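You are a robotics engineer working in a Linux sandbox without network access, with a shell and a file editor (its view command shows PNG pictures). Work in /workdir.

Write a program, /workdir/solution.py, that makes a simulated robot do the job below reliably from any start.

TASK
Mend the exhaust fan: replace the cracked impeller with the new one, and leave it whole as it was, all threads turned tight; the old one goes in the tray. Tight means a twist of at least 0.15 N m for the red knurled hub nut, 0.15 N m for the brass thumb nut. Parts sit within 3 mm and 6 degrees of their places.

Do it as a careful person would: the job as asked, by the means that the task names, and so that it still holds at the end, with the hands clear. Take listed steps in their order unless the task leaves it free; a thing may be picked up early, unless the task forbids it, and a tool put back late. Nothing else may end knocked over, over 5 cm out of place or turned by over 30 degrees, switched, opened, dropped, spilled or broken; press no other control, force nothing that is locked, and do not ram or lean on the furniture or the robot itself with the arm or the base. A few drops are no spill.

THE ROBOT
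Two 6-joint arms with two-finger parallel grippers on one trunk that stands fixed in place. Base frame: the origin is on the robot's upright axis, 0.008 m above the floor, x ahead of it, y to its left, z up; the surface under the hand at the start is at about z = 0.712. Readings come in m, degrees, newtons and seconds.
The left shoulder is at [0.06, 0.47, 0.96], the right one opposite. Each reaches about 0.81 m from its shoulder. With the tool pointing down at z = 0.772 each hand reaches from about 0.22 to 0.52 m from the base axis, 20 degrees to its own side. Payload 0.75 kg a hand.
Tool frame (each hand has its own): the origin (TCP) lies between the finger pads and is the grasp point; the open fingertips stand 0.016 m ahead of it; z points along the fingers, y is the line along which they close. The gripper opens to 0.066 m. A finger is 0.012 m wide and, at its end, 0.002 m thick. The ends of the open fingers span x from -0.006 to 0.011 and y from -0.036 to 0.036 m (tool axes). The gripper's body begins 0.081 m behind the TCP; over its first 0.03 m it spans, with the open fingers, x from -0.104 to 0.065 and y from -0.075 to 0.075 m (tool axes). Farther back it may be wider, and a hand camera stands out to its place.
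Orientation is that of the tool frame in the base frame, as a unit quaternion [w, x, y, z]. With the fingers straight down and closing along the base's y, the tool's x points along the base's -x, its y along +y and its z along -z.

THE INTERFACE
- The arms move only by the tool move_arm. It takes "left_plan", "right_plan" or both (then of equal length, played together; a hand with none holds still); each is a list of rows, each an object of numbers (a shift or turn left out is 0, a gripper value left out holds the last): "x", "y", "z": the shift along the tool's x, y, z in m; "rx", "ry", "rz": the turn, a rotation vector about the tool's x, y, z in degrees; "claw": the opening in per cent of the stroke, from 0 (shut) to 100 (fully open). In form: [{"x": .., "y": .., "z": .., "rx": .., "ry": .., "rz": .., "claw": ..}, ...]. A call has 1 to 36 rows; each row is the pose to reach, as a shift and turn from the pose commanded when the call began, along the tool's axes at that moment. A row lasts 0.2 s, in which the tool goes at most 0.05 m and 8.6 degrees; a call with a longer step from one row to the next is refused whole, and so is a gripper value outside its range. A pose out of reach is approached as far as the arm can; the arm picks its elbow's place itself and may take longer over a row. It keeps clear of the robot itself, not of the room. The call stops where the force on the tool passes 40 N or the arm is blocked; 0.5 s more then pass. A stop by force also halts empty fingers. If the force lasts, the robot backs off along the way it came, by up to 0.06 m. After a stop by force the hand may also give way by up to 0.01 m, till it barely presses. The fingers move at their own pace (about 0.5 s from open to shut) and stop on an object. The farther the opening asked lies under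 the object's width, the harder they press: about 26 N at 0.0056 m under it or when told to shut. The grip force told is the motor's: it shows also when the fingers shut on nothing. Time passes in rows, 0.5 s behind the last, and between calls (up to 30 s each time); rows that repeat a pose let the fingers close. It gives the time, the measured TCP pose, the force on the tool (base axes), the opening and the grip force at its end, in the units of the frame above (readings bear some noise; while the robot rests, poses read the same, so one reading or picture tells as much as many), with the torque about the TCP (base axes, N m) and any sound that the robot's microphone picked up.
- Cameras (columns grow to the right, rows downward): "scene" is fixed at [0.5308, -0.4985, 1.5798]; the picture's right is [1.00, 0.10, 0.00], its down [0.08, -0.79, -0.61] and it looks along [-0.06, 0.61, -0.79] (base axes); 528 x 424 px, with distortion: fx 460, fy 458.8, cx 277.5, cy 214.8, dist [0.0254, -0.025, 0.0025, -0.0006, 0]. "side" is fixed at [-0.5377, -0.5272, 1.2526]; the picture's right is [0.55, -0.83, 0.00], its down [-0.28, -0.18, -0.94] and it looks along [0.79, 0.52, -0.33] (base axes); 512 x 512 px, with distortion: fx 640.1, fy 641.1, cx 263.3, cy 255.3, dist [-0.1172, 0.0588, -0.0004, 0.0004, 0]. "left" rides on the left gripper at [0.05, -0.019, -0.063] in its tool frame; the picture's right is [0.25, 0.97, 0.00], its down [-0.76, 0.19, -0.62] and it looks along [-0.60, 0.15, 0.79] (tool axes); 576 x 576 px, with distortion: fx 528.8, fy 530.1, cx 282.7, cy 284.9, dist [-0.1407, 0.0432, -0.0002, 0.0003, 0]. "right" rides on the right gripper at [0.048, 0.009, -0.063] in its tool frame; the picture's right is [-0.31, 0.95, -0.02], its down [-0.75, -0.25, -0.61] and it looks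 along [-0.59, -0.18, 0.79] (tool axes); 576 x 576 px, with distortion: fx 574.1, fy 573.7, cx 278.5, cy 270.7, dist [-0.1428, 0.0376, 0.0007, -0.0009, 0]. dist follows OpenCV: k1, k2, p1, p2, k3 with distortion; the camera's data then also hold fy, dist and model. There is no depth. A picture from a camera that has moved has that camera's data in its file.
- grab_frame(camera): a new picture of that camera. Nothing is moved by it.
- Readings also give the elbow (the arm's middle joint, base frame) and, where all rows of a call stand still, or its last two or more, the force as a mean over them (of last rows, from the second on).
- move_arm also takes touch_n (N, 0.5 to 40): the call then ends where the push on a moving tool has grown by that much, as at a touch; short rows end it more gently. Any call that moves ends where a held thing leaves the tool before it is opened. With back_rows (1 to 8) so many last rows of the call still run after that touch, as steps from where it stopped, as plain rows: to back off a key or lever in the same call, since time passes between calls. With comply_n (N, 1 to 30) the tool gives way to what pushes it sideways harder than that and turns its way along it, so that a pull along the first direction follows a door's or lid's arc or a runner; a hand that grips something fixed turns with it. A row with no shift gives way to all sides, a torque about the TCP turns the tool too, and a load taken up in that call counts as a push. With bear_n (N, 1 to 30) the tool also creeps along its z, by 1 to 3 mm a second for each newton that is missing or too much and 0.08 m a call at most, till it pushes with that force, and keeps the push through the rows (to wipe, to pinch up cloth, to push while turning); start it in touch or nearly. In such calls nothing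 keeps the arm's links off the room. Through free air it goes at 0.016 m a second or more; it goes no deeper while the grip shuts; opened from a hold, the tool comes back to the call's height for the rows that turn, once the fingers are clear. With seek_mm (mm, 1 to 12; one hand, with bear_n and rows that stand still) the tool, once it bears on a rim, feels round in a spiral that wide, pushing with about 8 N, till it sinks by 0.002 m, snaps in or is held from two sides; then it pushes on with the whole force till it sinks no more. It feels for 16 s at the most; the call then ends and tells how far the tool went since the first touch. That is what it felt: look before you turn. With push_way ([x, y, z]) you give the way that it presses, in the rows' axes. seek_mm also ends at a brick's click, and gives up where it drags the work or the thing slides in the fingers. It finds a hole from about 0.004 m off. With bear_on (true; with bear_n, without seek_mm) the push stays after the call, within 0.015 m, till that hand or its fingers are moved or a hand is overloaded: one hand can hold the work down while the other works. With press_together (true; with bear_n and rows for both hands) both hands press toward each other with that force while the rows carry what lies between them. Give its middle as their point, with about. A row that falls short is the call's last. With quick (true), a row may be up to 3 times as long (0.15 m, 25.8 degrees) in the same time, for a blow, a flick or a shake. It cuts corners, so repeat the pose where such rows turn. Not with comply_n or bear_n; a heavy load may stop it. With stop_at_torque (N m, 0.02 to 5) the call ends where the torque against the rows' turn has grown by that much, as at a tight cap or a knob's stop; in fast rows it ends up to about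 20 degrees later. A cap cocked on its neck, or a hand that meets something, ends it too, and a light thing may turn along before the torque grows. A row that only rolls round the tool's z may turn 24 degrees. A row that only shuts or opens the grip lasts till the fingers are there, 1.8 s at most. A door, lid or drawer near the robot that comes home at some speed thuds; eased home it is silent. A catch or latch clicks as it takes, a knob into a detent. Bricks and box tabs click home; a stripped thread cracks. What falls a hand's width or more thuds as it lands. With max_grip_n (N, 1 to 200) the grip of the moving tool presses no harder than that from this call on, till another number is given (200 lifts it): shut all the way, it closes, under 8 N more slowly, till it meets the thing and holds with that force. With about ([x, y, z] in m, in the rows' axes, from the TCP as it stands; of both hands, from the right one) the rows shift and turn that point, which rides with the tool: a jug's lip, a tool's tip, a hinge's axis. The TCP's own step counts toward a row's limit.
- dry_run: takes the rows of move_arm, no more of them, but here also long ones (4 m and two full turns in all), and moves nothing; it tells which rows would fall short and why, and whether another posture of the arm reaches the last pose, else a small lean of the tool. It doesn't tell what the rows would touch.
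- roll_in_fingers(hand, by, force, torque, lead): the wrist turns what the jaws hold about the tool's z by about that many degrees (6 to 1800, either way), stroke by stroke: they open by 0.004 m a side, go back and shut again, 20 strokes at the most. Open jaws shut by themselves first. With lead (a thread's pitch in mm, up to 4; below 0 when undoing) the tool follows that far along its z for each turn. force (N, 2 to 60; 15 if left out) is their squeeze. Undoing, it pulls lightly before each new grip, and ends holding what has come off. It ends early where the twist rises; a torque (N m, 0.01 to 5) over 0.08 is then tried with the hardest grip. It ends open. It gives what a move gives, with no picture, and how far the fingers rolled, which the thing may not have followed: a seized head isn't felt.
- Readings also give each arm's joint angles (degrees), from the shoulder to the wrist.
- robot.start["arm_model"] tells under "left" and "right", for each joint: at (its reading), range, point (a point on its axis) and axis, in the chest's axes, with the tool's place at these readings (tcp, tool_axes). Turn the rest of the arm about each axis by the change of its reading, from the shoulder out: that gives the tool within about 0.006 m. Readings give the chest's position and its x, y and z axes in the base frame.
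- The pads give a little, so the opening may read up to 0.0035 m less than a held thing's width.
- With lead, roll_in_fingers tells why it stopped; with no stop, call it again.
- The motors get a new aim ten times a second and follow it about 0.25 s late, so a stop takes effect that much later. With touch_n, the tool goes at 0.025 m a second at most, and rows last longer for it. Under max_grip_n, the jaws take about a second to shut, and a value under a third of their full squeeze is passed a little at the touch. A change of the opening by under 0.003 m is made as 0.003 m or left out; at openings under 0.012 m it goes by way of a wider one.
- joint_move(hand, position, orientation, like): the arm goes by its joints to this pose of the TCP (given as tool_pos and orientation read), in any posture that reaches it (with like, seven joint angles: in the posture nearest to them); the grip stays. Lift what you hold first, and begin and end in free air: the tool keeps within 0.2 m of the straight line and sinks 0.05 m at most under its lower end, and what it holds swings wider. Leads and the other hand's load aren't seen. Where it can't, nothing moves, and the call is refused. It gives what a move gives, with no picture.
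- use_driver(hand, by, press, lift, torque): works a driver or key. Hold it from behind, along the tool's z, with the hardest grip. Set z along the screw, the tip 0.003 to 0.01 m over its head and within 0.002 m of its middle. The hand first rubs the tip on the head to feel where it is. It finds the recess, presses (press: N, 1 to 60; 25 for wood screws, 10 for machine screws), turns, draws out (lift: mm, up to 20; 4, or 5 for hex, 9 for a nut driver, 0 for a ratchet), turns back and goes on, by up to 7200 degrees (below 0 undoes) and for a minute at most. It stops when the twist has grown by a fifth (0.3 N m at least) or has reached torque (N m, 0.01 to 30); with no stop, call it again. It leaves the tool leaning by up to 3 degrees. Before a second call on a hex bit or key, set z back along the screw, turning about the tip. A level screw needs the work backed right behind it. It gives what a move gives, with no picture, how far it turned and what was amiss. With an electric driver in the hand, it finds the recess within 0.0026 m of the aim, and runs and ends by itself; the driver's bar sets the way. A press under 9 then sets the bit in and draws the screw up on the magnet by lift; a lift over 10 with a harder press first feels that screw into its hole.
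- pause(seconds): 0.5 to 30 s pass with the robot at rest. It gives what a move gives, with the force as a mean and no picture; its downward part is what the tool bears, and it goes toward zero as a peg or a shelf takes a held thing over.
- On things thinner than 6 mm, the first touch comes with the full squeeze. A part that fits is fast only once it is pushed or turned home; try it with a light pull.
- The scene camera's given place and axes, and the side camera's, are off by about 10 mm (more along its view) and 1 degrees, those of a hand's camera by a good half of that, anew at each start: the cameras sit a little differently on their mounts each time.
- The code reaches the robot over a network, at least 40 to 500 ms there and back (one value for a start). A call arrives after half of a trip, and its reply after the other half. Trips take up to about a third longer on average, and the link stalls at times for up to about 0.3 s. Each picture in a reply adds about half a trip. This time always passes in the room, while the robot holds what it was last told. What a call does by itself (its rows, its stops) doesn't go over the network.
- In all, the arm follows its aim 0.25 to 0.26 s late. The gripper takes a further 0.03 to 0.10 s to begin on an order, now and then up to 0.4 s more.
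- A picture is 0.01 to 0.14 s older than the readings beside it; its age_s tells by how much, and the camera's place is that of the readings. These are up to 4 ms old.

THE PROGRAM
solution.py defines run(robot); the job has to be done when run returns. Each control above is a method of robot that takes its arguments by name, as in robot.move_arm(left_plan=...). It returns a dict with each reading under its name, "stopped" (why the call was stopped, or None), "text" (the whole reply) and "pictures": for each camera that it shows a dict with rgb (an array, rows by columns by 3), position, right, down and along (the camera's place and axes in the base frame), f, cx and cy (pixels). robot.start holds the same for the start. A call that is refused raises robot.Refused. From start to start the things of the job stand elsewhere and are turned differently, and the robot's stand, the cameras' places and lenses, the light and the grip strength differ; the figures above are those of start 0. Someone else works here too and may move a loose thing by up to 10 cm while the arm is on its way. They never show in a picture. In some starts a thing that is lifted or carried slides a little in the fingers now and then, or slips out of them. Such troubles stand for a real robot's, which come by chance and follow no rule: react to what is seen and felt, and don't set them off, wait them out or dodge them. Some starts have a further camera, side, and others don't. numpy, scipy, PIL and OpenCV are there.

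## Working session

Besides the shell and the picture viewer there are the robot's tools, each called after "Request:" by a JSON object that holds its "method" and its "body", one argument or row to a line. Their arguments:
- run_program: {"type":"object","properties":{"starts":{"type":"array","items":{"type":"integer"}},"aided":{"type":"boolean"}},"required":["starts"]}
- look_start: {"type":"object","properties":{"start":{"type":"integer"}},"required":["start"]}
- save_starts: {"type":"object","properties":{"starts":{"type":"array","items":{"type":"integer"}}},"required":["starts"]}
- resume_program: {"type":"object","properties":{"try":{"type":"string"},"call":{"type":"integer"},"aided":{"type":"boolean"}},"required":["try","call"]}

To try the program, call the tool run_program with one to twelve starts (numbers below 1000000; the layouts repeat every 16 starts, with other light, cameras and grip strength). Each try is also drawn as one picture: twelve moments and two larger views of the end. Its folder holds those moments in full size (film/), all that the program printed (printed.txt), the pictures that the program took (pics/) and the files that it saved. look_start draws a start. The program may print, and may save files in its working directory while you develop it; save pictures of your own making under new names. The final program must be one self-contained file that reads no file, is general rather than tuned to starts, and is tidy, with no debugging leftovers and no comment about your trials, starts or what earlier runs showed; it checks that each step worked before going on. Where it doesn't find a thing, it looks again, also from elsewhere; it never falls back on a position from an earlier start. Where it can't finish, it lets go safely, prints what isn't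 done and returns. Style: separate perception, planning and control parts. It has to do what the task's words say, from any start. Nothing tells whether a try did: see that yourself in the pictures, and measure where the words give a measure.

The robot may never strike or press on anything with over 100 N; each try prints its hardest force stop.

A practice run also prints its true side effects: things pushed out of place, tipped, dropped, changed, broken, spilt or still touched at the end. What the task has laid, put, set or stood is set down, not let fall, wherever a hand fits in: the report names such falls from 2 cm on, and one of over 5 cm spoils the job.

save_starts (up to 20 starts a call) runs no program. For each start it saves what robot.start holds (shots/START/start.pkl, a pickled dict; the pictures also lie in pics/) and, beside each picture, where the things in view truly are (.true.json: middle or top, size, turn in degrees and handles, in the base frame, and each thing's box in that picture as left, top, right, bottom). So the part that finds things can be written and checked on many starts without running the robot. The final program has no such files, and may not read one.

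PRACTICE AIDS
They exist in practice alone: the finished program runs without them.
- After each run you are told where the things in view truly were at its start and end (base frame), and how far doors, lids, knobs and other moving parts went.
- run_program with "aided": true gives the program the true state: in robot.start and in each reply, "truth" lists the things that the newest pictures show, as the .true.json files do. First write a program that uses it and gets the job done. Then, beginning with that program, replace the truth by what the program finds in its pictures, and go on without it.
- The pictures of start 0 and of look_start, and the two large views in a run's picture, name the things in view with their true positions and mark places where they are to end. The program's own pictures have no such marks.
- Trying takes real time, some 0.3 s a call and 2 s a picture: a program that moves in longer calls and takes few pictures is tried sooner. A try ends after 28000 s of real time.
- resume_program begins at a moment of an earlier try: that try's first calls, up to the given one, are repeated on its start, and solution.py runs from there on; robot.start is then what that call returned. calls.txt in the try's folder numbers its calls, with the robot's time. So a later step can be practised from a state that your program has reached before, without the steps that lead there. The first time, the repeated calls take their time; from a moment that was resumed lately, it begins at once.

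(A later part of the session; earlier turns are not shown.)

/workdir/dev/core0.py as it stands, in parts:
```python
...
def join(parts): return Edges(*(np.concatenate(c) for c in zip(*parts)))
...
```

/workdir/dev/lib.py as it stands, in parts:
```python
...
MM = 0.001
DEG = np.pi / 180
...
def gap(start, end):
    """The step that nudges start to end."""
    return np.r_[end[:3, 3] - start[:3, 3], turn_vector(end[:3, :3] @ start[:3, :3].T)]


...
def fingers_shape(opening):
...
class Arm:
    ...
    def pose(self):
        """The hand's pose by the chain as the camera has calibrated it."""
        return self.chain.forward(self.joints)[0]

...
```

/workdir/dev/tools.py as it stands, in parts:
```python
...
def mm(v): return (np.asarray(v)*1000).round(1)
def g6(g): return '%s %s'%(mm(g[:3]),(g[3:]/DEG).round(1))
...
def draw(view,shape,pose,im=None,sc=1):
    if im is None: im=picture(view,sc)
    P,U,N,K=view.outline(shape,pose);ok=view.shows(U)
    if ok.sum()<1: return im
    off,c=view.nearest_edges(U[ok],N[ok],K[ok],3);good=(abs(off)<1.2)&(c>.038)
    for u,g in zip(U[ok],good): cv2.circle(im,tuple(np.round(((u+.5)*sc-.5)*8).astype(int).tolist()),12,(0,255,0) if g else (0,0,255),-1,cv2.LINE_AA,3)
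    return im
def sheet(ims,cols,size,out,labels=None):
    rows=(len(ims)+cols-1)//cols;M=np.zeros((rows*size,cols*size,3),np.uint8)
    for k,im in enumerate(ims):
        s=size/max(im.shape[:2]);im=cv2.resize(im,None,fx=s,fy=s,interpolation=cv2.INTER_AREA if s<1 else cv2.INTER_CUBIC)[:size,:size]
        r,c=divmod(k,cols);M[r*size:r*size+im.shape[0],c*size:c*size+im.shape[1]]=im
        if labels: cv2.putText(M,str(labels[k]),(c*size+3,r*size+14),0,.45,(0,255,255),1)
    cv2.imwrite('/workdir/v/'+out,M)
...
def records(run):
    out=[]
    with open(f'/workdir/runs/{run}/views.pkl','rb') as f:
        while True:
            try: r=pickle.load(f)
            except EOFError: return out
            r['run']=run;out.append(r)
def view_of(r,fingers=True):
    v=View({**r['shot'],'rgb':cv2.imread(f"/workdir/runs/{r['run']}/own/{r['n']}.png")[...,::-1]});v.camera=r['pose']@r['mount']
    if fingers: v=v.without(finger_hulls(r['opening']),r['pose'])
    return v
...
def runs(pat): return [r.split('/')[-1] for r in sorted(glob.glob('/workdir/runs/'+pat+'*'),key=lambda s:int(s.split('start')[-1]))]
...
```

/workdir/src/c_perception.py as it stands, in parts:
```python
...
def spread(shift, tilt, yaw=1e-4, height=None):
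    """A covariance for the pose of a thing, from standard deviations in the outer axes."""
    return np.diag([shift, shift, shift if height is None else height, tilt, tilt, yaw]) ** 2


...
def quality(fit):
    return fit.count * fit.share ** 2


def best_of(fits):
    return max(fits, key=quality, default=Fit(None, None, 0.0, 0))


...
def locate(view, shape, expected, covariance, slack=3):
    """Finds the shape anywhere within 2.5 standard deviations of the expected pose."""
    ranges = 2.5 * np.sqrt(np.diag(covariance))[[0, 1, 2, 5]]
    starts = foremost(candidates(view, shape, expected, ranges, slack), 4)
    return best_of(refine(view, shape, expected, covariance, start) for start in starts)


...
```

```bash
cd /workdir && cat src/f_job.py
```

```text
# ======================================================================================
# The job: looking about
# ======================================================================================

TABLE_GUESS = 0.712
SCALE_GUESS = 0.96 * MM

# Places (x, y, heading in degrees) from which the left hand sees all that the arms reach.
SURVEY = [(0.42, 0.47, -20), (0.28, 0.45, 0), (0.30, 0.33, 40), (0.42, 0.22, 95),
          (0.52, 0.30, 80), (0.42, 0.32, 15), (0.40, 0.47, -90), (0.42, 0.27, -90),
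          (0.36, 0.08, -115), (0.29, 0.06, -90), (0.27, 0.15, -45), (0.27, 0.2, 5)]


class Lost(Setback):
    """A thing has to be looked for anew."""

    def __init__(self, thing, trouble="is not where it was"):
        super().__init__(f"the {thing.name} {trouble}")
        self.thing = thing


class Askew(Setback):
    """A part is still in the fingers, but not as it should be."""

    def __init__(self, part):
        super().__init__(f"the {part.name} sits askew in the fingers")


class Lookout:
    """Moves the hand cameras about, one at a time, and keeps track of where the things are."""

    def __init__(self, robot):
        self.left, self.right = self.arms = Arm(robot, "left"), Arm(robot, "right")
        self.arm = self.left
        self.bench = self.floor = None

    @property
    def level(self):
        """The height at which a hand and its load pass over the things of the job."""
        return self.bench.table + 0.16

    def room(self, *besides):
        return Room(self.floor, self.bench.obstacles(*besides))

    def rest(self):
        goal = pointing_down(self.arm.chain.shoulder * (1, 0.9, 1) + (0.28, 0, 0.07))
        self.arm.travel(goal, goal[2, 3], None if self.arm.load else STROKE)

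    def use(self, arm):
        """Lets an arm work while the other one keeps out of the way."""
        if arm is not self.arm:
            self.rest()
            self.arm = arm

    # ---- the first look round

    def survey(self):
        """Finds the fan, calibrates the left arm on it, and finds the rest and the free table."""
        for arm in (self.right, self.left):
            self.arm = arm
            arm.anchor()
            self.rest()
        poses = [pointing_down((x, y, arm.pose[2, 3]), yaw * DEG) for x, y, yaw in SURVEY]
        self.find_fingers(poses)
        shots = [self.shot_from(pose) for pose in poses]
        self.bench = bench = self.find_fan(shots)
        views = [arm.placed(*shot) for shot in shots]
        self.floor = Floor(views, bench.table)
        self.floor.add_under(bench.fan)
        for thing in (bench.new, bench.tray):
            fit = most_agreed([fit for view in views for fit in bench.scan(view, thing)[:1]])
            if fit is None:
                raise Setback(f"the {thing.name} is not in sight")
            thing.pose = fit.pose
            self.floor.add_under(thing)

    def shot_from(self, pose):
        self.arm.move(self.arm.chain.within_reach(pose), opening=STROKE)
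        return self.arm.photograph(), self.arm.joints, self.arm.opening

    def find_fingers(self, poses):
        """Finds how the camera sits on the hand, against a ground that sets off the fingers."""
        arm, fits = self.arm, []
        for pose in poses:
            arm.move(arm.chain.within_reach(pose), opening=40 * MM)
            fits.append(find_mount(arm.photograph(), arm.mount, arm.opening))
            if fits[-1].share > 0.92:
                break
        if best_of(fits).share < 0.5:
            raise Setback("the camera does not show the fingers")
        arm.mount = best_of(fits).pose

    def find_fan(self, shots):
        """Finds the fan and its size, and with these the errors of the arm's readings."""
        arm, mount, draft = self.arm, self.arm.mount, Bench(SCALE_GUESS)
        shape, sightings = draft.assembly(), []
        for first in sorted(shots, key=lambda shot: shot[0].camera[1, 2]):
            fit = best_of(search(arm.placed(*first), shape, upright((0.4, 0.1, TABLE_GUESS)), 0.4,
                                 np.pi, 4 * DEG, 20 * MM))
            if fit.share > 0.68 and fit.count > 250:
                break
        else:
            raise Setback("the fan is not in sight")
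        bearing = arm.chain.bearing(fit.pose[:3, 3])
        fan = levelled(draft.fan.turned_like(fit.pose, bearing))
        rolled = [self.shot_from(pointing_down(fan[:3, 3] + 0.23 * UP, bearing + yaw * DEG))
                  for yaw in (-125, 0, 125)]
        for shot in [first] + rolled + [shot for shot in shots if shot is not first]:
            sighting = sight(arm.placed(*shot), shot[1], shape, fan, len(sightings) < 4)
            if sighting:
                sightings.append(sighting)
                arm.chain, arm.mount, size, fan, _ = calibrate(arm.nominal, mount, sightings, fan,
                                                               known=False)
        if len(sightings) < 4:
            raise Setback("the fan is not seen well enough")
        bench = Bench(SCALE_GUESS * size)
        bench.note(bench.fan, fan)
        bench.table = fan[2, 3]
        return bench

    def calibrate_right_arm(self):
        self.use(self.right)
        arm, fan, sightings = self.arm, self.bench.fan.pose, []
        poses = [vantage(arm.chain, fan[:3, 3], height, swing * DEG)
                 for height, swing in ((0.3, -25), (0.3, 20), (0.22, 0))]
        self.find_fingers(poses)
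        mount = arm.mount
        for pose in poses:
            shot = self.shot_from(pose)
            sighting = sight(arm.placed(*shot), arm.joints, self.bench.assembly(), fan, True)
            if sighting:
                sightings.append(sighting)
                arm.chain, arm.mount, *_ = calibrate(arm.nominal, mount, sightings, fan, known=True)
        self.use(self.left)
        if not sightings:
            raise Lost(self.bench.fan)

    # ---- keeping track

    def see(self, thing, doubt, view=None, yaw_doubt=None, height_doubt=2.5 * MM):
        """Corrects the pose of a thing that should be within about `doubt` of where it was."""
        yaw_doubt = yaw_doubt or (doubt / 0.1 if thing.period_at(thing.pose) else 1e-4)
        level = tilt_of(thing.pose) < 6 * DEG and (
            thing.on_pin or thing.pose[2, 3] < self.bench.table + 25 * MM)
        covariance = spread(doubt, (0.5 if level else 2) * DEG, yaw_doubt, min(doubt, height_doubt))
        fit = locate(view or self.arm.look(), self.bench.shape_of(thing),
                     levelled(thing.pose) if level else thing.pose, covariance, 4)
        if fit.share < 0.52 or fit.count < 10:
            raise Lost(thing)
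        self.bench.note(thing, fit.pose)

    def look_past_load(self):
        """A picture of the scene; it also shows how the load sits in the fingers."""
        arm, part, view = self.arm, self.arm.load, self.arm.look()
        if not arm.holding:
            raise Setback(f"the {part.name} has left the fingers")
        pose = arm.pose @ arm.hold
        for doubt, angle in ((1.5 * MM, 2 * DEG), (5 * MM, 10 * DEG)):
            covariance = spread(doubt, angle, angle if part.period_at(pose) else 1e-4)
            fit = locate(view, part.shape, pose, covariance, 4)
            if fit.share > (0.55 if doubt < 2 * MM else 0.5):
                arm.hold = inverse(arm.pose) @ fit.pose
                return view.without(part.shape.hulls, fit.pose)
        raise Askew(part)

    def look_at(self, target, height, swing=0.0):
        """A view of a place, from no lower than what stands round it allows."""
        if self.arm.chain.stretch(target) > WRIST_REACH + 0.1:
            self.use(min(self.arms, key=lambda arm: arm.chain.stretch(target)))
        pose = vantage(self.arm.chain, target, height, swing)
        lift = max(self.room().overlaps(pose, STROKE).max() + 25 * MM, 0)
        self.arm.travel(shifted(pose, lift * UP), self.level, STROKE)
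        return self.arm.look()

    def find(self, thing):
        """Looks for a thing round where it was last seen, and then all over the table."""
        bench, last = self.bench, np.r_[thing.pose[:2, 3], self.bench.table]
        if thing in bench.parts and self.finds_on_pin(thing):
            return
        aims = [(last, swing * DEG) for swing in (0, 70, -70)]
        for target, swing in aims + [(place, 0) for place in self.floor.samples(last)]:
            fits = bench.scan(self.look_at(target, 0.22, swing), thing)
            fit = next((fit for fit in fits if self.floor.bears(fit.pose)), None)
            if fit and self.confirms(thing, fit.pose[:3, 3]):
                return
        raise Lost(thing)

    def confirms(self, thing, position):
        """Takes a closer look at a place, and notes the thing if it is there."""
        view = self.look_at(position, 0.07 + 1.4 * thing.shape.radius)
        fits = self.bench.scan(view, thing, position)
        if fits:
            self.bench.note(thing, thing.turned_like(fits[0].pose, yaw_of(thing.pose)))
        return bool(fits)

    def finds_on_pin(self, part):
        """Looks whether a part that was last near its pin sits on it, at any height."""
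        bench = self.bench
        part.on_pin = False
        if distance(part.pose, bench.above_seat(part, 0)) > 25 * MM:
            return False
        view = self.look_at(bench.above_seat(part, 0)[:3, 3], 0.11)
        self.see(bench.fan, 4 * MM, view.without(part.shape.hulls, part.pose))
        turns = part in (bench.old, bench.new)
        covariance = spread(1.2 * MM, 2 * DEG, part.period / 5 if turns else 1e-4, part.travel / 10)
        fit = best_of(locate(view, part.shape, bench.above_seat(part, rise), covariance, 4)
                      for rise in np.linspace(0, part.travel, 6))
        rise = bench.offset(part, fit.pose)[1]
        if fit.share > 0.6 and (part is not bench.guard or rise < 3 * MM):
            if turns:
                part.seat = upright(part.seat[:3, 3], yaw_of(fit.pose) - yaw_of(bench.fan.pose))
            part.on_pin, part.pose, part.rise = True, fit.pose, rise
        return part.on_pin


# ======================================================================================
# The job: handling loose parts
# ======================================================================================

LIGHT_GRIP, CARRYING_GRIP, FULL_GRIP = 9, 20, 200


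class Handler(Lookout):
    """Takes parts, carries them and sets them down."""

    def __init__(self, robot):
        super().__init__(robot)
        self.blocked = []

    def heading_for(self, arm, part, pose):
        """From where to hold a part so that, at its pin, the camera sees much of the fan."""
        bench, bearing = self.bench, arm.chain.bearing(pose[:3, 3])
        if part is bench.guard:
            return yaw_of(part.turned_like(pose, bearing))
        if part.period:
            x, y = arm.mount[:2, 3]
            return bearing + wrap(yaw_of(pose) + np.arctan2(y, x) - bearing, part.period)
        if not part.pitch or distance(pose, bench.above_seat(part, 0)) > 10 * MM:
            return bearing
        if part is bench.hub_nut:
            return bearing + 150 * DEG
        x, y = (bench.fan.pose - pose)[:2, 3]
        return bearing + np.clip(wrap(np.arctan2(y, x) - bearing), -150 * DEG, 150 * DEG)

    def choose_grip(self, part, arm, limit, place):
        """Heading and lean for an arm to take a part and bring it to a place, if any; or None."""
        first = self.heading_for(arm, part, part.pose)
        for _, *grip in cheapest(grips(arm.chain, self.room(part), part, first, limit, place)):
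            self.use(arm)
            hand = grasp(part, part.pose, *grip)
            if not any(alike(hand, other) for other in self.blocked) and arm.reaches(hand):
                return grip
        return None

    def approach(self, part, heading, lean=0.0):
        """Brings the open fingers round a part, looking at it on the way."""
        arm = self.arm
        goal = grasp(part, part.pose, heading, lean) @ pose_of(-65 * MM * UP)
        arm.travel(goal, self.level, part.width + FINGER_PLAY)
        self.see(self.bench.fan if part.on_pin else part, 5 * MM)
        for back, doubt in ((28 * MM, 2.5 * MM), (0, 1.5 * MM)):
            goal, sag = grasp(part, part.pose, heading, lean), arm.sag.copy()
            arm.move(goal @ pose_of(-back * UP), stride=SLOW)
            if (inverse(arm.pose) @ goal)[2, 3] > back + 8 * MM:
                arm.sag = sag
                self.blocked.append(goal)
                raise Setback(f"something keeps the fingers off the {part.name}")
            self.see(part, doubt)

    def take(self, part, heading, lean=0.0):
        arm = self.arm
        arm.settle(grasp(part, part.pose, heading, lean))
        arm.grip(CARRYING_GRIP)
        arm.load, arm.hold = part, inverse(arm.pose) @ part.pose
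        arm.hold[1, 3] = 0
        if not arm.holding:
            raise Setback(f"the fingers missed the {part.name}")

    def pick_up(self, part, heading, lean):
        self.approach(part, heading, lean)
        self.take(part, heading, lean)
        self.arm.move(shifted(self.arm.pose, 14 * MM * UP), stride=SLOW)

    def bring(self, goal):
        """Takes the load to a pose of the hand, no higher than what it passes demands."""
        arm, floor = self.arm, self.floor
        relief = floor.relief(self.bench.obstacles(arm.load), 22 * MM)
        points = np.r_[hand_points(), carry(arm.hold, arm.load.shape.corners)]
        way = [arm.chain.forward(joints)[0]
               for joints in [arm.joints] + arm.chain.straight_path(arm.joints, goal, 15 * MM)]
        level = max(hand[2, 3] - floor.headroom(relief, carry(hand, points)) for hand in way)
        arm.travel(goal, min(level + 16 * MM, self.level))

    def lower(self, hand):
        """Lowers the hand toward a pose until its load is borne; gives how far short it ends."""
        arm = self.arm
        stages = np.arange(8 * MM, (arm.pose - hand)[2, 3] - 8 * MM, 12 * MM)
        for height in np.r_[stages[::-1], -4 * MM, -8 * MM, -12 * MM]:
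            arm.move(shifted(hand, height * UP), stride=CREEP, free=False)
            short = (arm.pose - hand)[2, 3]
            if short - height > (7 if height > 0 else 2.5) * MM:
                break
        return short

    def let_go(self):
        arm = self.arm
        arm.load.pose = arm.pose @ arm.hold
        arm.press(0)
        arm.open(arm.load.width + FINGER_PLAY)
        arm.load = None

    def set_down(self, place):
        """Stands the load at a place, as upright as the wrist allows, and sees how it lies."""
        arm, part = self.arm, self.arm.load
        options = cheapest(landings(arm.chain, self.room(part), part, arm.hold, levelled(place)))
        pose = next((pose for _, pose in options if arm.reaches(arm.hand_for(pose))), None)
        if pose is None:
            raise Setback(f"there is no way to set the {part.name} down")
        self.bring(shifted(arm.hand_for(pose), 12 * MM * UP))
        with suppress(Askew):
            self.look_past_load()
< truncated lines 322-375 >
...f.use(self.left)
        arm, fan, guard = self.arm, self.bench.fan, self.bench.guard
        for _ in range(3):
            if distance(fan.pose, goal) < tolerance and abs(gap(fan.pose, goal)[5]) < 20 * DEG:
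                return
            heading = self.heading_at_pin(guard)
            self.approach(guard, heading)
            arm.settle(grasp(guard, guard.pose, heading))
            arm.grip(FULL_GRIP)
            start = upright(np.r_[fan.pose[:2, 3], goal[2, 3]], yaw_of(fan.pose))
            arm.move(shifted(goal @ inverse(start) @ arm.pose, 1.5 * MM * UP), stride=CREEP,
                     free=False)
            x, y, turned = *(arm.pose - guard.pose)[:2, 3], gap(start, goal)[5]
            self.bench.note(fan, nudged(fan.pose, np.r_[x, y, 0, 0, 0, turned / 2]))
            arm.open(guard.width + 20 * MM)
            arm.move(shifted(arm.pose, 65 * MM * UP), stride=SLOW)
            self.see(fan, 5 * MM, yaw_doubt=6 * DEG + abs(turned) / 5)
        raise Setback("the fan does not slide where it should")

    # ---- nuts

    @contextmanager
    def leaning_on(self, nut, force, depth):
        """Grips a nut and leans on it, so that the fan does not turn along with it."""
        self.arm.grip(force)
        self.arm.press(depth)
        yield
        self.arm.press(0)
        self.arm.open(nut.width + 12 * MM)

    def wind_back(self, nut, sense):
        """Rolls the open fingers round a nut to the start of a stroke, and sees how high it is."""
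        arm, bench = self.arm, self.bench
        sunk = (grasp(nut, nut.pose, 0) - arm.pose)[2, 3]
        if sunk > 2 * MM:
            arm.move(shifted(arm.pose, sunk * UP), stride=SLOW)
        arm.roll_to(-sense * ROLL_LIMIT)
        self.see(nut, 1.5 * MM)
        x, y, nut.rise = (nut.pose - bench.above_seat(nut, 0))[:3, 3]
        bench.note(bench.fan, shifted(bench.fan.pose, (x, y, 0)))
        arm.settle(grasp(nut, nut.pose, yaw_of(arm.pose)), 1.2 * MM)
        return nut.rise

    def loosens(self, nut, push):
        """Gives a nut a first turn while leaning on it; tells whether it resists no more."""
        arm = self.arm
        with self.leaning_on(nut, FULL_GRIP, push * arm.chain.give(arm.pose)):
            arm.roll(-25 * DEG)
            return arm.twist > -TIGHT

    def unscrew(self, nut):
        """Turns a nut off, stroke by stroke, until it climbs no more, and notes how far."""
        arm, rises = self.arm, [self.wind_back(nut, -1)]
        if not any(self.loosens(nut, push) for push in (16, 24)):
            raise Lost(self.bench.fan, f"turns along with the {nut.name}")
        while len(rises) < 3 or rises[-1] - rises[-3] > 0.9 * nut.pitch:
            arm.grip(LIGHT_GRIP)
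            arm.roll_to(-ROLL_LIMIT, nut.pitch)
            arm.open(nut.width + 12 * MM)
            rises.append(self.wind_back(nut, -1))
        seated = rises[0] if rises[0] < 1.5 * MM else 0
        nut.thread = max(np.mean(rises[-2:]) - seated, nut.thread)
        if nut.thread < 2.5 * nut.pitch:
            raise Setback(f"the {nut.name} does not come loose")
        nut.engaged = 0.0

    def draws_in(self, nut):
        """Turns a held nut on, as far as the wrist goes; tells whether the thread drew it down."""
        arm = self.arm
        arm.press(FIRM_PRESS)
        start, height, nut.on_pin = arm.joints[5], arm.pose[2, 3], True
        arm.roll_to(ROLL_LIMIT, nut.pitch)
        if height - arm.pose[2, 3] > 0.55 * nut.pitch:
            nut.engaged = nut.pitch * (start - arm.joints[5]) / (2 * np.pi)
        else:
            arm.roll_to(-start, nut.pitch)
            nut.on_pin = False
        return nut.on_pin

    def runs_down(self, nut):
        """Turns a nut on lightly to about half a turn short of its seat; tells whether it ran."""
        rises = [self.wind_back(nut, +1)]
        while (left := nut.free_run) > 0.25 * nut.pitch:
            stroke = min(2 * np.pi * left / nut.pitch, 2 * ROLL_LIMIT)
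            with self.leaning_on(nut, LIGHT_GRIP, LIGHT_PRESS):
                self.arm.roll_to(stroke - ROLL_LIMIT, nut.pitch)
            rises.append(self.wind_back(nut, +1))
            nut.engaged += rises[-2] - rises[-1]
            stuck = len(rises) > 2 and rises[-3] - nut.rise < 0.6 * nut.pitch
            if stuck or left < nut.pitch:
                break
        return nut.rise < 3.5 * MM

    def tightens(self, nut):
        """Turns a nut home in small steps; tells whether the wrist felt it get tight."""
        arm = self.arm
        for _ in range(5):
            twists = np.zeros(2)
            with self.leaning_on(nut, FULL_GRIP, FIRM_PRESS):
                while (np.sort(twists)[-2] < 1.85 * TIGHT and sum(twists > TIGHT) < 10
                       and arm.joints[5] > 4 * DEG - ROLL_LIMIT):
                    arm.roll((3 if twists[-1] > 0.8 * TIGHT else 10) * DEG, nut.pitch)
                    twists = np.r_[twists, arm.twist]
            if (twist := np.sort(twists)[-2]) > 1.6 * TIGHT:
                print(f"The {nut.name} is tightened with {twist:.2f} N m.")
                return True
            self.wind_back(nut, +1)
        return False

    # ---- off the pins and onto them

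    def offset_from_seat(self, doubt, height_doubt=0.3 * MM, yaw_doubt=0.25 * DEG):
        """How far the load is beside its pin and above its seat, both seen in one picture."""
        arm, bench = self.arm, self.bench
        self.see(bench.fan, doubt, self.look_past_load(), yaw_doubt, height_doubt)
        return bench.offset(arm.load, arm.pose @ arm.hold)

    def unscrewing(self, hand):
        """The hand's pose, turned back a little if it holds a nut, lest the thread catch."""
        return hand @ upright((0, 0, 0), -12 * DEG * bool(self.arm.load.pitch))

    def pull_off(self, part):
        """Undoes a part and draws it off its pin, making sure that the fan stays down."""
        arm, heading = self.arm, self.heading_at_pin(part)
        bearing = arm.chain.bearing(part.pose[:3, 3])
        if part.screwed_on:
            self.approach(part, bearing)
            self.unscrew(part)
            self.take(part, yaw_of(arm.pose))
            arm.roll_to(wrap(bearing - heading))
        else:
            self.approach(part, heading)
            self.take(part, yaw_of(arm.pose))
            part.engaged = part.travel
        start, lift = arm.pose, 14 * MM
        goal = self.unscrewing(start)
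        part.on_pin = False
        while part.rise < part.travel + 3 * MM:
            goal, rise = shifted(goal, lift * UP), part.rise
            arm.move(goal, stride=CREEP, free=False)
            with suppress(Lost):
                rise = self.offset_from_seat(2.5 * MM, 2.5 * MM, 1.5 * DEG)[1]
            if rise < part.rise + 4 * MM:
                arm.move(shifted(start, -2 * MM * UP), stride=CREEP, free=False)
                part.on_pin, part.engaged = True, part.travel
                raise Lost(part, "does not come off its pin")
            part.rise, lift = rise, part.travel - rise + 12 * MM

    def over_pin(self, rise):
        """The hand's pose with its load at a height above the seat."""
        arm, part = self.arm, self.arm.load
        pose = self.bench.above_seat(part, rise)
        yaw = yaw_of(pose) + self.heading_at_pin(part) - yaw_of(arm.hand_for(pose))
        return arm.hand_for(part.turned_like(pose, yaw))

    def thread_on(self, part):
        """Lines up the held part with its pin, feels for it, and lets the part go on it."""
        arm = self.arm
        self.bring(self.over_pin(part.travel + 20 * MM))
        self.offset_from_seat(4 * MM, 1.2 * MM, 1 * DEG)
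        for attempt in range(8):
            arm.move(self.unscrewing(self.over_pin(part.travel + 9 * MM)), stride=SLOW,
                     free=not attempt)
            self.offset_from_seat(2 * MM)
            if part.pitch and not arm.runs_true:
                raise Askew(part)
            aside = np.r_[0.4 * MM * around(2.4 * attempt), 0, 0, 0.15 * DEG * (-1) ** attempt]
            if self.enters(part, nudged(self.over_pin(part.travel), np.sqrt(attempt) * aside)):
                part.on_pin = True
                self.let_go()
                return
            arm.press(-3 * MM)
        raise Setback(f"the {part.name} does not go on its pin")

    def enters(self, part, on_top):
        """Sets the load on the top of its pin and on down; tells whether it went."""
        arm = self.arm
        arm.touch_down(on_top, 3 * MM, abs(part.holes).max())
        part.engaged = 0.0
        play = min(part.travel - part.thread, 5 * MM)
        if play > 2 * MM:
            arm.move(shifted(on_top, -play * UP), stride=CREEP, free=False)
        beside, part.rise = self.offset_from_seat(1.5 * MM)
        sunk = part.travel - part.rise > 1.5 * MM + beside
        if part.pitch:
            return beside < 1.6 * MM and self.draws_in(part) or sunk
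        if not sunk or self.lower(self.over_pin(0)) > 12 * MM:
            return False
        part.rise = 0.0
        return len(part.holes) == 1 or self.offset_from_seat(1.5 * MM)[1] < part.travel / 2

    def sits_home(self, part):
        arm, bench = self.arm, self.bench
        above = shifted(arm.pose, 40 * MM * UP)
        arm.move(above, pointing_down(above[:3, 3], self.heading_at_pin(part)), stride=SLOW)
        view = arm.look()
        self.see(part, 2.5 * MM, view)
        pose = part.pose
        with suppress(Lost):
            self.see(bench.fan, 2.5 * MM, view.without(part.shape.hulls, pose), 2 * DEG, 1.2 * MM)
        rise = (pose - bench.above_seat(part, 0))[2, 3]
        part.rise = 0.0 if rise < 2.5 * MM else rise
        return not part.rise

    def remove(self, part):
        """Takes a part off the fan and parks it on the table."""
        self.use(self.left)
        bench = self.bench
        if part is bench.old and part.on_pin:
            self.find(part)
        if part.on_pin:
            places = plan_parking(self.floor, self.arm.chain, bench, bench.fan.pose)
            place = places[part] if places else self.place_for(part, self.arm)
            self.pull_off(part)
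            self.set_down(place)
        elif distance(part.pose, bench.fan.pose) < 60 * MM + part.shape.radius:
            place = self.place_for(part, self.left)
            self.carry_over(part, self.make_ready(part, self.left, np.inf, place), place)

    def fit(self, part):
        """Puts a part on its pin and makes sure that it sits home, and tight if it is a nut."""
        if part.on_pin:
            self.use(self.left)
            self.approach(part, self.heading_at_pin(part))
            part.engaged = part.thread - self.bench.offset(part, part.pose)[1]
        else:
            self.pick_up(part, *self.make_ready(part, self.left, (2 if part.pitch else 20) * DEG))
            self.thread_on(part)
        fast = not part.pitch or self.runs_down(part) and self.tightens(part)
        if not (self.sits_home(part) and fast):
            self.pull_off(part)
            raise Setback(f"the {part.name} does not go home")


# ======================================================================================
# The job: its steps
# ======================================================================================

TRIES = 8


class Job(Fitter):
    """The steps of the repair, and what to do when one of them goes wrong."""

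    def __init__(self, robot):
        super().__init__(robot)
        self.home = None
        self.missing = []

    def steps(self):
        yield "find the things", self.survey
        bench = self.bench
        yield "get the right hand's bearings", self.calibrate_right_arm
        yield "bring the fan within reach", self.draw_near
        for part in bench.fasteners + [bench.old]:
            yield f"take off the {part.name}", partial(self.remove, part)
            if part is bench.guard:
                yield "see how the blades stand", self.note_blades
        yield "fit the new impeller", partial(self.fit, bench.new)
        yield "lay the cracked impeller in the tray", self.discard_old
        for part in reversed(bench.fasteners):
            yield f"fit the {part.name}", partial(self.fit, part)
        yield "slide the fan back", partial(self.slide_fan, self.home, 20 * MM)

    def draw_near(self):
        if self.home is None:
            self.home = self.bench.fan.pose
        self.slide_fan(workplace(self.left.chain, self.bench), 6 * MM)

    def note_blades(self):
        """Notes how the old impeller is turned; the new one will be fitted alike."""
        self.find(self.bench.old)
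        self.bench.new.seat = self.bench.old.seat

    def discard_old(self):
        bench, old, tray = self.bench, self.bench.old, self.bench.tray
        if not bench.in_tray(old.pose) or tilt_of(old.pose) > 6 * DEG:
            arm = self.left if gets_to(self.left.chain, old, tray.pose, 21 * DEG) else self.right
            self.carry_over(old, self.make_ready(old, arm, LEAN_LIMIT, tray.pose), tray.pose)
        self.find(tray)
        if not bench.in_tray(old.pose):
            raise Lost(old)

    def attempt(self, step):
        """Does a step; after a setback it sorts things out and starts the step again."""
        for earlier in range(TRIES):
            try:
                if earlier:
                    self.withdraw()
                while self.missing:
                    self.find(self.missing[-1])
                    self.missing.pop()
                step()
                return True
            except Setback as setback:
                print(f"Setback: {setback}.")
                if isinstance(setback, Lost):
                    self.miss(setback.thing)
        self.missing.clear()
        return False

    def miss(self, thing):
        if thing not in self.missing:
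            self.missing.append(thing)

    def withdraw(self):
        """Frees the hand and lifts it; a load is left on its pin or set down on the table."""
        arm, part = self.arm, self.arm.load
        if part and not arm.holding:
            self.miss(part)
        if part and (part.on_pin or not arm.holding):
            self.let_go()
        if not arm.load:
            arm.open(max(arm.opening, 44 * MM))
        if self.bench:
            arm.travel(shifted(arm.pose, max(self.level - arm.pose[2, 3], 0) * UP), self.level)
        arm.anchor()
        if arm.load:
            self.set_down(self.place_for(part, arm))

    def finish(self):
        """Takes the hands away, with nothing in them."""
        for _ in range(TRIES):
            with suppress(Setback):
                self.withdraw()
                self.rest()
                return


def run(robot):
    job = Job(robot)
    steps = job.steps()
    for name, step in steps:
        if not job.attempt(step):
            later = [name for name, _ in steps] if job.bench else ["the whole repair"]
            print("Not done:", "; ".join([name] + later))
            break
    else:
        print("The fan is mended.")
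    job.finish()
```

```bash
cd /workdir && cat dev/tools.py && ls runs | tail -14
```

```text
import sys,pickle,json,glob,time,os
sys.path.insert(0,'/workdir/dev')
from lib import *
np.set_printoptions(suppress=True,precision=3,linewidth=190)
def mm(v): return (np.asarray(v)*1000).round(1)
def g6(g): return '%s %s'%(mm(g[:3]),(g[3:]/DEG).round(1))
def picture(view,sc=1):
    im=((view.rgb[...,::-1].clip(0,255)/255.)**.7*255).astype(np.uint8)
    return cv2.resize(im,None,fx=sc,fy=sc,interpolation=cv2.INTER_CUBIC)
def draw(view,shape,pose,im=None,sc=1):
    if im is None: im=picture(view,sc)
    P,U,N,K=view.outline(shape,pose);ok=view.shows(U)
    if ok.sum()<1: return im
    off,c=view.nearest_edges(U[ok],N[ok],K[ok],3);good=(abs(off)<1.2)&(c>.038)
    for u,g in zip(U[ok],good): cv2.circle(im,tuple(np.round(((u+.5)*sc-.5)*8).astype(int).tolist()),12,(0,255,0) if g else (0,0,255),-1,cv2.LINE_AA,3)
    return im
def sheet(ims,cols,size,out,labels=None):
    rows=(len(ims)+cols-1)//cols;M=np.zeros((rows*size,cols*size,3),np.uint8)
    for k,im in enumerate(ims):
        s=size/max(im.shape[:2]);im=cv2.resize(im,None,fx=s,fy=s,interpolation=cv2.INTER_AREA if s<1 else cv2.INTER_CUBIC)[:size,:size]
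        r,c=divmod(k,cols);M[r*size:r*size+im.shape[0],c*size:c*size+im.shape[1]]=im
        if labels: cv2.putText(M,str(labels[k]),(c*size+3,r*size+14),0,.45,(0,255,255),1)
    cv2.imwrite('/workdir/v/'+out,M)
class Fake:
    def __init__(s,start): s.start=start
class Spy:
    """wraps the robot: numbers calls, logs them, keeps each picture's data"""
    def __init__(s,robot,n=0):
        s.robot=robot;s.start=robot.start;s.Refused=robot.Refused;s.n=n;s.last=robot.start;s.truth=robot.start.get('truth',[]);s.log=open('calls.log','w',buffering=1);s.t0=time.time()
    def __getstate__(s): return {}
    def __setstate__(s,d): pass
    def __getattr__(s,name):
        if name.startswith('_') or name=='robot': raise AttributeError(name)
        def call(**kw):
            r=getattr(s.robot,name)(**kw);s.n+=1
            if name=='grab_frame':
                s.truth=r.get('truth',[]);s.shot={k:v for k,v in r['pictures'][kw['camera']].items() if k!='rgb'};os.makedirs('own',exist_ok=True);cv2.imwrite('own/%d.png'%s.n,r['pictures'][kw['camera']]['rgb'][...,::-1],[cv2.IMWRITE_PNG_COMPRESSION,1])
                print(s.n,'picture',kw['camera'],file=s.log)
            elif name=='dry_run':
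                print(s.n,'dry',r['text'][:400].replace('\n',' | '),file=s.log)
            elif 'clock' in r:
                s.last=r;h=kw.get('hand') or ('left' if 'left_plan' in kw else 'right');rows=kw.get(h+'_plan',[{}])
                ex=[l for l in r['text'].split('\n') if not l.startswith(('clock','left_','right_','chest','left joints','right joints'))]
                print(s.n,name[:5],h[0],'t%.0f/%.0f'%(r['clock'],time.time()-s.t0),len(rows),{k:round(v*(1000 if k in 'xyz' else 1),1) for k,v in {**rows[0],**rows[-1]}.items() if abs(v)>(.001 if k in 'xyz' else 1) or k=='claw'},
                      {k:v for k,v in kw.items() if k not in(h+'_plan','hand','position','orientation')} or '',mm(r[h+'_tool_pos']),'j7',r[h+'_joint angles'][6],'F',r.get(h+'_mean force',r[h+'_force']),'Tz',r[h+'_wrist_torque'][2],'w',mm(r[h+'_gripper_width']),r[h+'_grasp_force'],ex or '',file=s.log)
            return r
        return call
    def true(s,name): return [t for t in s.truth if name in t['name']]
    def tell(s,*names):
        return '; '.join('%s %s y%d t%d'%(t['name'].split()[0]+'.'+t['name'].split()[-1],[round(x*1000) for x in t['centre'][:2]+t['foot_top_z']],t['yaw'],t['tilt']) for n in names for t in s.true(n))
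def keep(spy,arm,tag,**more):
    with open('views.pkl','ab') as f:
        pickle.dump(dict(n=spy.n,tag=tag,shot=spy.shot,side=arm.side,reading=arm.reading,pose=arm.pose,mount=arm.mount.copy(),joints=arm.joints,opening=arm.opening,truth=spy.truth,**more),f)
def records(run):
    out=[]
    with open(f'/workdir/runs/{run}/views.pkl','rb') as f:
        while True:
            try: r=pickle.load(f)
            except EOFError: return out
            r['run']=run;out.append(r)
def view_of(r,fingers=True):
    v=View({**r['shot'],'rgb':cv2.imread(f"/workdir/runs/{r['run']}/own/{r['n']}.png")[...,::-1]});v.camera=r['pose']@r['mount']
    if fingers: v=v.without(finger_hulls(r['opening']),r['pose'])
    return v
def bundle(mk,P,free,items,rngs=(10,8,6,5,4,3,3,3),tilt=.05,side=.05):
    """items: [view,pose,scale]; mk(P)->Shape in mm"""
    P=dict(P);n=len(free)
    def alledges(sh,eye): return Edges(*sh.contours(eye),None)
    for rng in rngs:
        Js=[];O=[];W=[]
        base=mk(P);var={k:mk({**P,k:P[k]+.01}) for k in free}
        for i,(v,T,sc) in enumerate(items):
            eye=carry(inverse(T),v.camera[:3,3]);sh=base.placed(scale=sc);e=alledges(sh,eye);X=carry(T,e.points);U=v.project(X)
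            al=unit(v.project(carry(T,e.points+1e-4*e.tangents))-U);N=np.c_[-al[:,1],al[:,0]];ok=~hidden(e.points,eye,sh.solids)&v.shows(U)
            X,U,N=X[ok],U[ok],N[ok];off,st=v.nearest_edges(U,N,e.kinds[ok],rng)
            G=np.stack([((v.project(X+1e-5*a)-U)*N).sum(1)/1e-5 for a in np.eye(3)],1)
            J=np.zeros((len(U),n+6*len(items)));J[:,n+6*i:n+6*i+6]=np.c_[G*MM,np.cross(X-T[:3,3],G)*DEG]
            for j,k in enumerate(free):
                e2=alledges(var[k].placed(scale=sc),eye);J[:,j]=((carry(T,e2.points[ok])-X)*G).sum(1)/.01
            Js.append(J);O.append(off);W.append(np.clip((st-.02)/.06,0,1))
        J=np.vstack(Js);off=np.concatenate(O);w0=np.concatenate(W);x=np.zeros(J.shape[1]);D=np.diag([.05]*n+[side,side,.05,tilt,tilt,.05]*len(items))
        for c in(rng,rng*.6,rng*.35,rng*.3):
            w=w0/(1+((off-J@x)/c)**2)**2;H=(J.T*w)@J+D;x=np.linalg.solve(H,(J.T*w)@off)
        for j,k in enumerate(free):P[k]+=x[j]
        for i,it in enumerate(items): it[1]=nudged(it[1],x[n+6*i:n+6*i+6]*np.r_[[MM]*3,[DEG]*3])
    sd=np.sqrt(np.diag(np.linalg.inv(H)))
    print('med',np.median(abs(off-J@x)).round(2),' '.join(f'{k}={P[k]:.2f}({sd[j]:.2f})' for j,k in enumerate(free)))
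    return P
def rectify(view,T,scale,half,px):
    g=np.linspace(-half,half,px);x,y=np.meshgrid(g,-g);U=view.project(carry(T,np.stack([x,y,0*x],-1)*scale))
    im=cv2.remap(picture(view),np.float32(U),None,cv2.INTER_CUBIC)
    for k in range(-int(half//10),int(half//10)+1):
        for j in range(-int(half//10),int(half//10)+1): cv2.circle(im,(int(px/2+k*10*px/2/half),int(px/2+j*10*px/2/half)),2 if k==j==0 else 1,(255,0,0),-1)
    return im

def fitfan(r,sh,sd=4*MM):
    v=view_of(r);A=lever(r['fan'][:3,3]-r['pose'][:3,3]);f=locate(v,sh.placed(scale=r['scale']),r['fan'],A@spread(sd,1.5*DEG,1.5*DEG)@A.T,4);return [v,f.pose,r['scale']]
def truepose(r,name):
    t=min([t for t in r['truth'] if name in t['name']],key=lambda t:np.linalg.norm(t['centre']-r['pose'][:3,3]))
    return upright([*t['centre'][:2],t['centre'][2]-t['size'][2]/2],t['yaw']*DEG)
def fitpart(r,name,sh,yaw=1e-4,tilt=.5*DEG):
    v=view_of(r);f=locate(v,sh.placed(scale=r['scale']),truepose(r,name),spread(3*MM,tilt,yaw),4);return [v,f.pose,r['scale']]
def truths(run):
    T={}
    for r in records(run):
        for t in r['truth']: t.setdefault('centre',t.get('top'));T.setdefault(t['name'],t)
    return T
def foot(t,add=0): return upright([*t['centre'][:2],t['foot_top_z'][0]],(t['yaw']+add)*DEG)
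def runs(pat): return [r.split('/')[-1] for r in sorted(glob.glob('/workdir/runs/'+pat+'*'),key=lambda s:int(s.split('start')[-1]))]
def floor_picture(fl,vs,b,pl,w):
    P=cv2.resize(fl.points,None,fx=2,fy=2);im=np.zeros(P.shape,np.uint8)
    for v in vs[::-1]:
        U=np.float32(v.project(P));m=v.shows(U);im[m]=cv2.remap(picture(v),U,None,1)[m]
    def con(m,col): cv2.drawContours(im,cv2.findContours(cv2.resize(np.uint8(m),None,fx=2,fy=2),cv2.RETR_LIST,1)[0],-1,col,1)
    con(fl.table,(0,255,0));con(fl.roomy(),(0,255,255));con(fl.footprint(b.fan.shape,w,0),(255,255,0))
    for th in b.standing(): con(fl.footprint(th.shape,th.pose,0),(255,0,0))
    for p,T in (pl or {}).items(): con(cv2.morphologyEx(fl.footprint(p.shape,T,0),cv2.MORPH_CLOSE,np.ones((3,3))),(0,0,255))
    return im[::-1,::-1][:,20:480]
KEY={'near thumb nut':'thumb','far thumb nut':'thumb','guard':'guard','hub nut':'hub','collar':'collar','cracked impeller':'cracked','new impeller':'new imp','fan':'green ex','tray':'tray'}
def bench_of(r):
    s=r['state'];b=Bench(s['scale']);b.table=s['table'];load=None
    for t in b.parts+[b.fan,b.tray]:
        t.pose,t.on_pin,t.rise,t.seat=s['things'][t.name]
        if t.name==s['load']: load=t
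    return b,load,s['hold']
def true_of(r,t,near=None):
    c=[x for x in r['truth'] if KEY[t.name] in x['name']]
    return min(c,key=lambda x:np.linalg.norm(x['centre']-(t.pose if near is None else near)[:3,3])) if c else None
036_start69
037_start69
038_start66
038_start71
038_start74
038_start80
038_start82
038_start83
038_start85
038_start87
038_start90
038_start92
038_start93
038_start95
```

```bash
cd /workdir/dev && nproc && cat > t58.py <<'E'
from tools import *
from multiprocessing import Pool
cv2.setNumThreads(1)
def one(run):
    out=[]
    try: R=records(run)
    except Exception: return ''
    for side in('left','right'):
        rs=[r for r in R if r['side']==side and abs(r['opening']-.04)<.004 and r['n']<110 and np.allclose(r['mount'],[q for q in R if q['side']==side][0]['mount'])]
        if not rs: continue
        best={}
        for r in rs[:3]:
            v=view_of(r,False);v.camera=r['mount']
            for key,rot,ops in(('T',1e-4,[0]),('R',1*DEG,[0]),('O',1e-4,np.arange(-1.5,1.6,.5))):
                for o in ops:
                    f=locate(v,fingers_shape(r['opening']+o*MM),np.eye(4),spread(7*MM,rot,rot))
                    if key not in best or quality(f)>quality(best[key][0]): best[key]=(f,o)
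        out.append('%s %s n=%d '%(run,side[0],len(rs))+' | '.join('%s %.2f %s'%(k,f.share,g6(gap(np.eye(4),f.pose)) if k=='R' else str(mm(f.pose[:3,3]))+(' o%.1f'%o if k=='O' else '')) for k,(f,o) in best.items()))
    return '\n'.join(out)
with Pool(4) as p:
    for s in p.imap(one,sum((runs(a) for a in sys.argv[1:]),[])): print(s)
E
time python t58.py 038
```

```text
2
038_start66 l n=12 T 0.71 [-2.2  0.1  3.1] | R 0.93 [-2.4  0.2  3.3] [-0.3 -0.1  0.4] | O 0.85 [-3.   0.2  4.5] o0.5
038_start66 r n=3 T 0.82 [2.5 1.2 7.4] | R 0.85 [2.4 1.2 7.8] [0.4 0.4 0. ] | O 0.83 [3.9 1.7 3.9] o-1.5
038_start71 l n=3 T 0.94 [ 5.3 -2.8 -7.3] | R 0.95 [ 5.4 -2.7 -7.4] [0.5 0.1 0.5] | O 0.95 [ 4.8 -2.7 -6.4] o0.5
038_start71 r n=3 T 0.66 [ 6.  -3.2 -4.3] | R 0.80 [ 6.6 -1.8 -6.5] [0.8 0.5 1.2] | O 0.68 [ 6.9 -2.7 -6.2] o-1.0
038_start74 l n=12 T 0.82 [-2.5  0.2 11. ] | R 0.90 [-2.5  0.3 10.8] [ 0.2 -0.3  0.5] | O 0.85 [-3.   0.3 12.3] o0.5
038_start74 r n=3 T 0.82 [-0.6  1.5 -0.1] | R 0.82 [ 0.9  3.7 -4.7] [0.6 0.3 2.5] | O 0.82 [-0.6  1.5 -0.1] o0.0
038_start80 l n=1 T 0.99 [-1.7  2.   5.5] | R 0.99 [-1.7  2.1  5.5] [ 0.1 -0.2  0.5] | O 0.99 [-1.1  1.8  4.3] o-0.5
038_start80 r n=3 T 0.87 [-0.3 -7.6  0.3] | R 0.89 [-0.4 -7.6  0.6] [0.5 0.  0.2] | O 0.90 [ 0.7 -7.2 -1.7] o-1.0
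038_start82 l n=4 T 0.90 [ 2.   0.6 -3.8] | R 0.90 [ 1.9  0.6 -3.7] [-0.2  0.   0.1] | O 0.90 [ 3.   0.3 -5.8] o-1.0
038_start82 r n=3 T 0.81 [ 0.1  3.9 -0.5] | R 0.85 [ 2.5  6.6 -7.2] [ 0.5 -0.1  2.8] | O 0.82 [-1.5  3.4  2.7] o1.5
038_start83 l n=2 T 1.00 [ 2.4  2.3 -0.8] | R 1.00 [ 2.4  2.3 -0.8] [-0.1  0.3 -0.1] | O 1.00 [ 3.6  1.9 -3.1] o-1.0
038_start83 r n=3 T 0.86 [ 1.1 -0.7  2.5] | R 0.85 [ 1.1 -0.4  2.4] [0.7 0.5 0.6] | O 0.88 [ 2.1 -0.3  0.3] o-1.0
038_start85 l n=12 T 0.88 [ 1.7  1.1 -5.2] | R 0.95 [ 1.8  1.1 -5.2] [ 0.3 -0.5 -0.1] | O 0.88 [ 1.7  1.1 -5.2] o0.0
038_start85 r n=3 T 0.74 [-5.4  1.7  3. ] | R 0.80 [-3.7  3.7 -1.3] [ 1.  -0.1  2.5] | O 0.76 [-4.8  1.9  2. ] o-0.5
038_start87 l n=12 T 0.57 [-3.6 -2.4  3.5] | R 0.95 [-4.  -2.2  4.8] [-0.7 -0.6  0.5] | O 0.62 [-1.5 -2.9 -0.1] o-1.5
038_start87 r n=3 T 0.72 [-2.9 -5.5  0.2] | R 0.74 [-3.  -5.3 -0.2] [ 0.  -0.5  0.8] | O 0.72 [-2.9 -5.5  0.2] o0.0
038_start90 l n=2 T 0.99 [-5.   4.2 12.8] | R 1.00 [-5.3  4.1 13.1] [-0.2  0.  -0.7] | O 1.00 [-6.5  4.7 15.6] o1.0
038_start90 r n=3 T 0.75 [-8.2 -3.  17.4] | R 0.75 [-8.1 -3.1 17.2] [-0.5 -0.3 -0.5] | O 0.75 [-7.6 -2.9 16.2] o-0.5
038_start92 l n=3 T 0.96 [-1.3 -2.3  4.3] | R 0.98 [-1.3 -2.3  4.4] [-0.2 -0.2  0.1] | O 0.96 [-1.9 -2.1  5.6] o0.5
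038_start92 r n=3 T 0.62 [13.4 -2.4 -8.4] | R 0.69 [13.2 -2.6 -7.6] [ 0.5 -0.  -0.1] | O 0.70 [ 14.3  -0.9 -10.3] o1.5
038_start93 l n=12 T 0.85 [13.7  1.6 -8.9] | R 0.83 [13.7  1.5 -9. ] [-0.2 -0.   0.1] | O 0.85 [13.7  1.6 -8.9] o0.0
038_start93 r n=3 T 0.74 [ 4.2 -1.8 -8. ] | R 0.88 [ 3.6 -2.3 -6.4] [ 0.6 -0.3 -0.2] | O 0.74 [ 4.2 -1.8 -8. ] o0.0
038_start95 l n=1 T 1.00 [ 5.2 -0.2 -3.7] | R 1.00 [ 5.2 -0.2 -3.5] [-0.3  0.  -0.1] | O 1.00 [ 6.3 -0.7 -5.7] o-1.0
038_start95 r n=3 T 0.86 [ 3.5 -3.6 -3.9] | R 0.86 [ 3.4 -3.5 -3.8] [ 0.1 -0.1  0.1] | O 0.87 [ 2.3 -3.8 -1.7] o1.0
real	0m23.257s
user	0m44.430s
sys	0m0.421s
```

```bash
cd /workdir/dev && cat > t58.py <<'E'
from tools import *
from multiprocessing import Pool
cv2.setNumThreads(1)
def one(run):
    out=[]
    try: R=records(run)
    except Exception: return ''
    for side in('left','right'):
        rs=[r for r in R if r['side']==side and abs(r['opening']-.04)<.004 and r['n']<110 and np.allclose(r['mount'],[q for q in R if q['side']==side][0]['mount'])]
        if not rs: continue
        F=[]
        for r in rs[:6]:
            v=view_of(r,False);v.camera=r['mount']
            F.append(locate(v,fingers_shape(r['opening']),np.eye(4),spread(7*MM,.5*DEG,.5*DEG)))
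        f=best_of(F);good=np.array([g.pose[:3,3] for g in F if g.share>f.share-.1])
        out.append('%s %.2f %s span %.1f'%(side[0],f.share,g6(gap(np.eye(4),f.pose)),1000*np.linalg.norm(np.ptp(good,axis=0))))
    return run[9:]+' '+' | '.join(out)
with Pool(2) as p:
    for s in p.imap(one,sum((runs(a) for a in sys.argv[1:]),[])): print(s)
E
python t58.py 038 034
cat > t59.py <<'E'
from tools import *
ims=[];L=[]
for run in sys.argv[1:]:
    R=records(run);rs=[r for r in R if r['side']=='right'][:3];F=[]
    for r in rs:
        v=view_of(r,False);v.camera=r['mount'];F.append((locate(v,fingers_shape(r['opening']),np.eye(4),spread(7*MM,.5*DEG,.5*DEG)),v,r))
    f,v,r=max(F,key=lambda a:quality(a[0]));ims.append(draw(v,fingers_shape(r['opening']),f.pose));L.append(run)
sheet(ims,2,600,'a.png',L)
E
python t59.py 038_start74 038_start82 038_start92 038_start87
```

```text
66 l 0.99 [-2.4  0.2  3.3] [-0.3 -0.1  0.4] span 0.2 | r 0.85 [2.4 1.2 7.8] [0.3 0.3 0. ] span 0.2
71 l 0.95 [ 5.3 -2.7 -7.4] [0.4 0.1 0.4] span 0.2 | r 0.80 [ 6.7 -1.9 -6.7] [0.3 0.4 0.8] span 4.0
74 l 0.98 [-2.5  0.3 10.8] [ 0.1 -0.2  0.5] span 0.1 | r 0.81 [-0.6  1.6 -0.3] [-0.1  0.1  0.2] span 0.0
80 l 0.99 [-1.7  2.1  5.6] [-0.  -0.2  0.4] span 0.0 | r 0.89 [-0.4 -7.7  0.6] [0.4 0.  0. ] span 0.1
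82 l 0.96 [ 1.9  0.6 -3.7] [-0.1 -0.   0.1] span 0.2 | r 0.81 [ 0.2  3.9 -0.7] [-0.1 -0.2  0.1] span 7.3
83 l 1.00 [ 2.4  2.3 -0.8] [-0.1  0.3 -0. ] span 0.0 | r 0.86 [ 1.  -0.6  2.6] [0.3 0.5 0.2] span 0.3
85 l 0.99 [ 1.8  1.1 -5.2] [ 0.3 -0.4 -0. ] span 0.1 | r 0.79 [-6.6  0.5  6.2] [ 0.4 -0.3 -1.1] span 8.6
87 l 0.96 [-4.  -2.2  4.8] [-0.6 -0.4  0.5] span 0.0 | r 0.74 [-2.9 -5.3 -0.3] [-0.2 -0.3  0.5] span 0.0
90 l 1.00 [-5.2  4.2 13. ] [ 0.   0.  -0.5] span 0.0 | r 0.75 [-8.1 -3.1 17.4] [-0.3 -0.2 -0.4] span 0.0
92 l 0.98 [-1.3 -2.3  4.4] [-0.2 -0.2  0.1] span 0.1 | r 0.69 [13.1 -2.6 -7.5] [ 0.4  0.1 -0.2] span 6.6
93 l 0.95 [13.7  1.5 -9. ] [-0.3 -0.1  0.1] span 0.0 | r 0.87 [ 3.6 -2.3 -6.4] [ 0.5 -0.2 -0.3] span 0.1
95 l 1.00 [ 5.2 -0.2 -3.5] [-0.3  0.  -0. ] span 0.0 | r 0.86 [ 3.5 -3.5 -3.8] [ 0.1 -0.1  0. ] span 0.2
48 l 0.96 [ 3.9 -2.9  0.1] [ 0.1 -0.  -0.3] span 0.0 | r 0.87 [-2.5  1.8  0.1] [ 0.2 -0.1 -0.4] span 0.2
54 l 0.95 [-1.9  1.6  1. ] [-0.3 -0.4 -0.2] span 0.0 | r 0.83 [ 5.7 -3.5 -4.5] [0.1 0.  0.1] span 0.0
60 l 0.99 [-3.  -2.7 11.4] [-0.1 -0.1 -0.4] span 0.0 | r 0.71 [ 2.4  7.4 -3.5] [-0.1 -0.3 -0.2] span 0.1
61 l 0.98 [-4.   6.1  3.6] [-0.3 -0.1 -0.4] span 0.1 | r 0.96 [ -7.6 -10.8  10.1] [ 0.4 -0.1  0.4] span 0.1
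65 l 0.98 [-3.3 -1.5  0.5] [-0.1 -0.2  0.4] span 0.0 | r 0.88 [-6.4 -4.9  5.9] [ 0.1 -0.3 -0.1] span 0.0
68 l 0.98 [ 2.8 -4.  -2.1] [ 0.1 -0.2  0. ] span 0.0 | r 0.92 [ 1.  4. -0.] [ 0.2 -0.4 -0.3] span 0.1
69 l 0.96 [ 3.5 -2.  -1.5] [-0.2 -0.2  0. ] span 0.0 | r 0.90 [12.9  7.7 -6.4] [-0.1 -0.   0.4] span 0.1
72 l 0.99 [-0.1 -0.8 -9.8] [-0.6 -0.2 -0.2] span 0.0 | r 0.83 [-2.4  0.2  6.7] [-0.  -0.2  0.1] span 0.2
73 l 1.00 [-6.3  4.7  6.9] [-0.2 -0.3  0. ] span 0.0 | r 0.79 [ 3.2 -1.5 -7.6] [ 0.1 -0.2 -0.3] span 0.0
75 l 1.00 [-5.2 -3.   1.7] [-0.  -0.5 -0.4] span 0.0 | r 0.83 [-3.2  1.9  2. ] [ 0.  -0.3 -0.2] span 0.3
78 l 0.95 [ 3.5 -3.2 -3.6] [ 0.2 -0.   0.3] span 0.1 | r 0.80 [-3.4 -0.4 -0.5] [0.2 0.2 0.3] span 0.5
79 l 1.00 [ 4.7 -1.2 -8. ] [-0.2 -0.6 -0.2] span 0.0 | r 0.83 [ 7.3 -1.  -2. ] [-0.3 -0.3 -0.1] span 0.1
```

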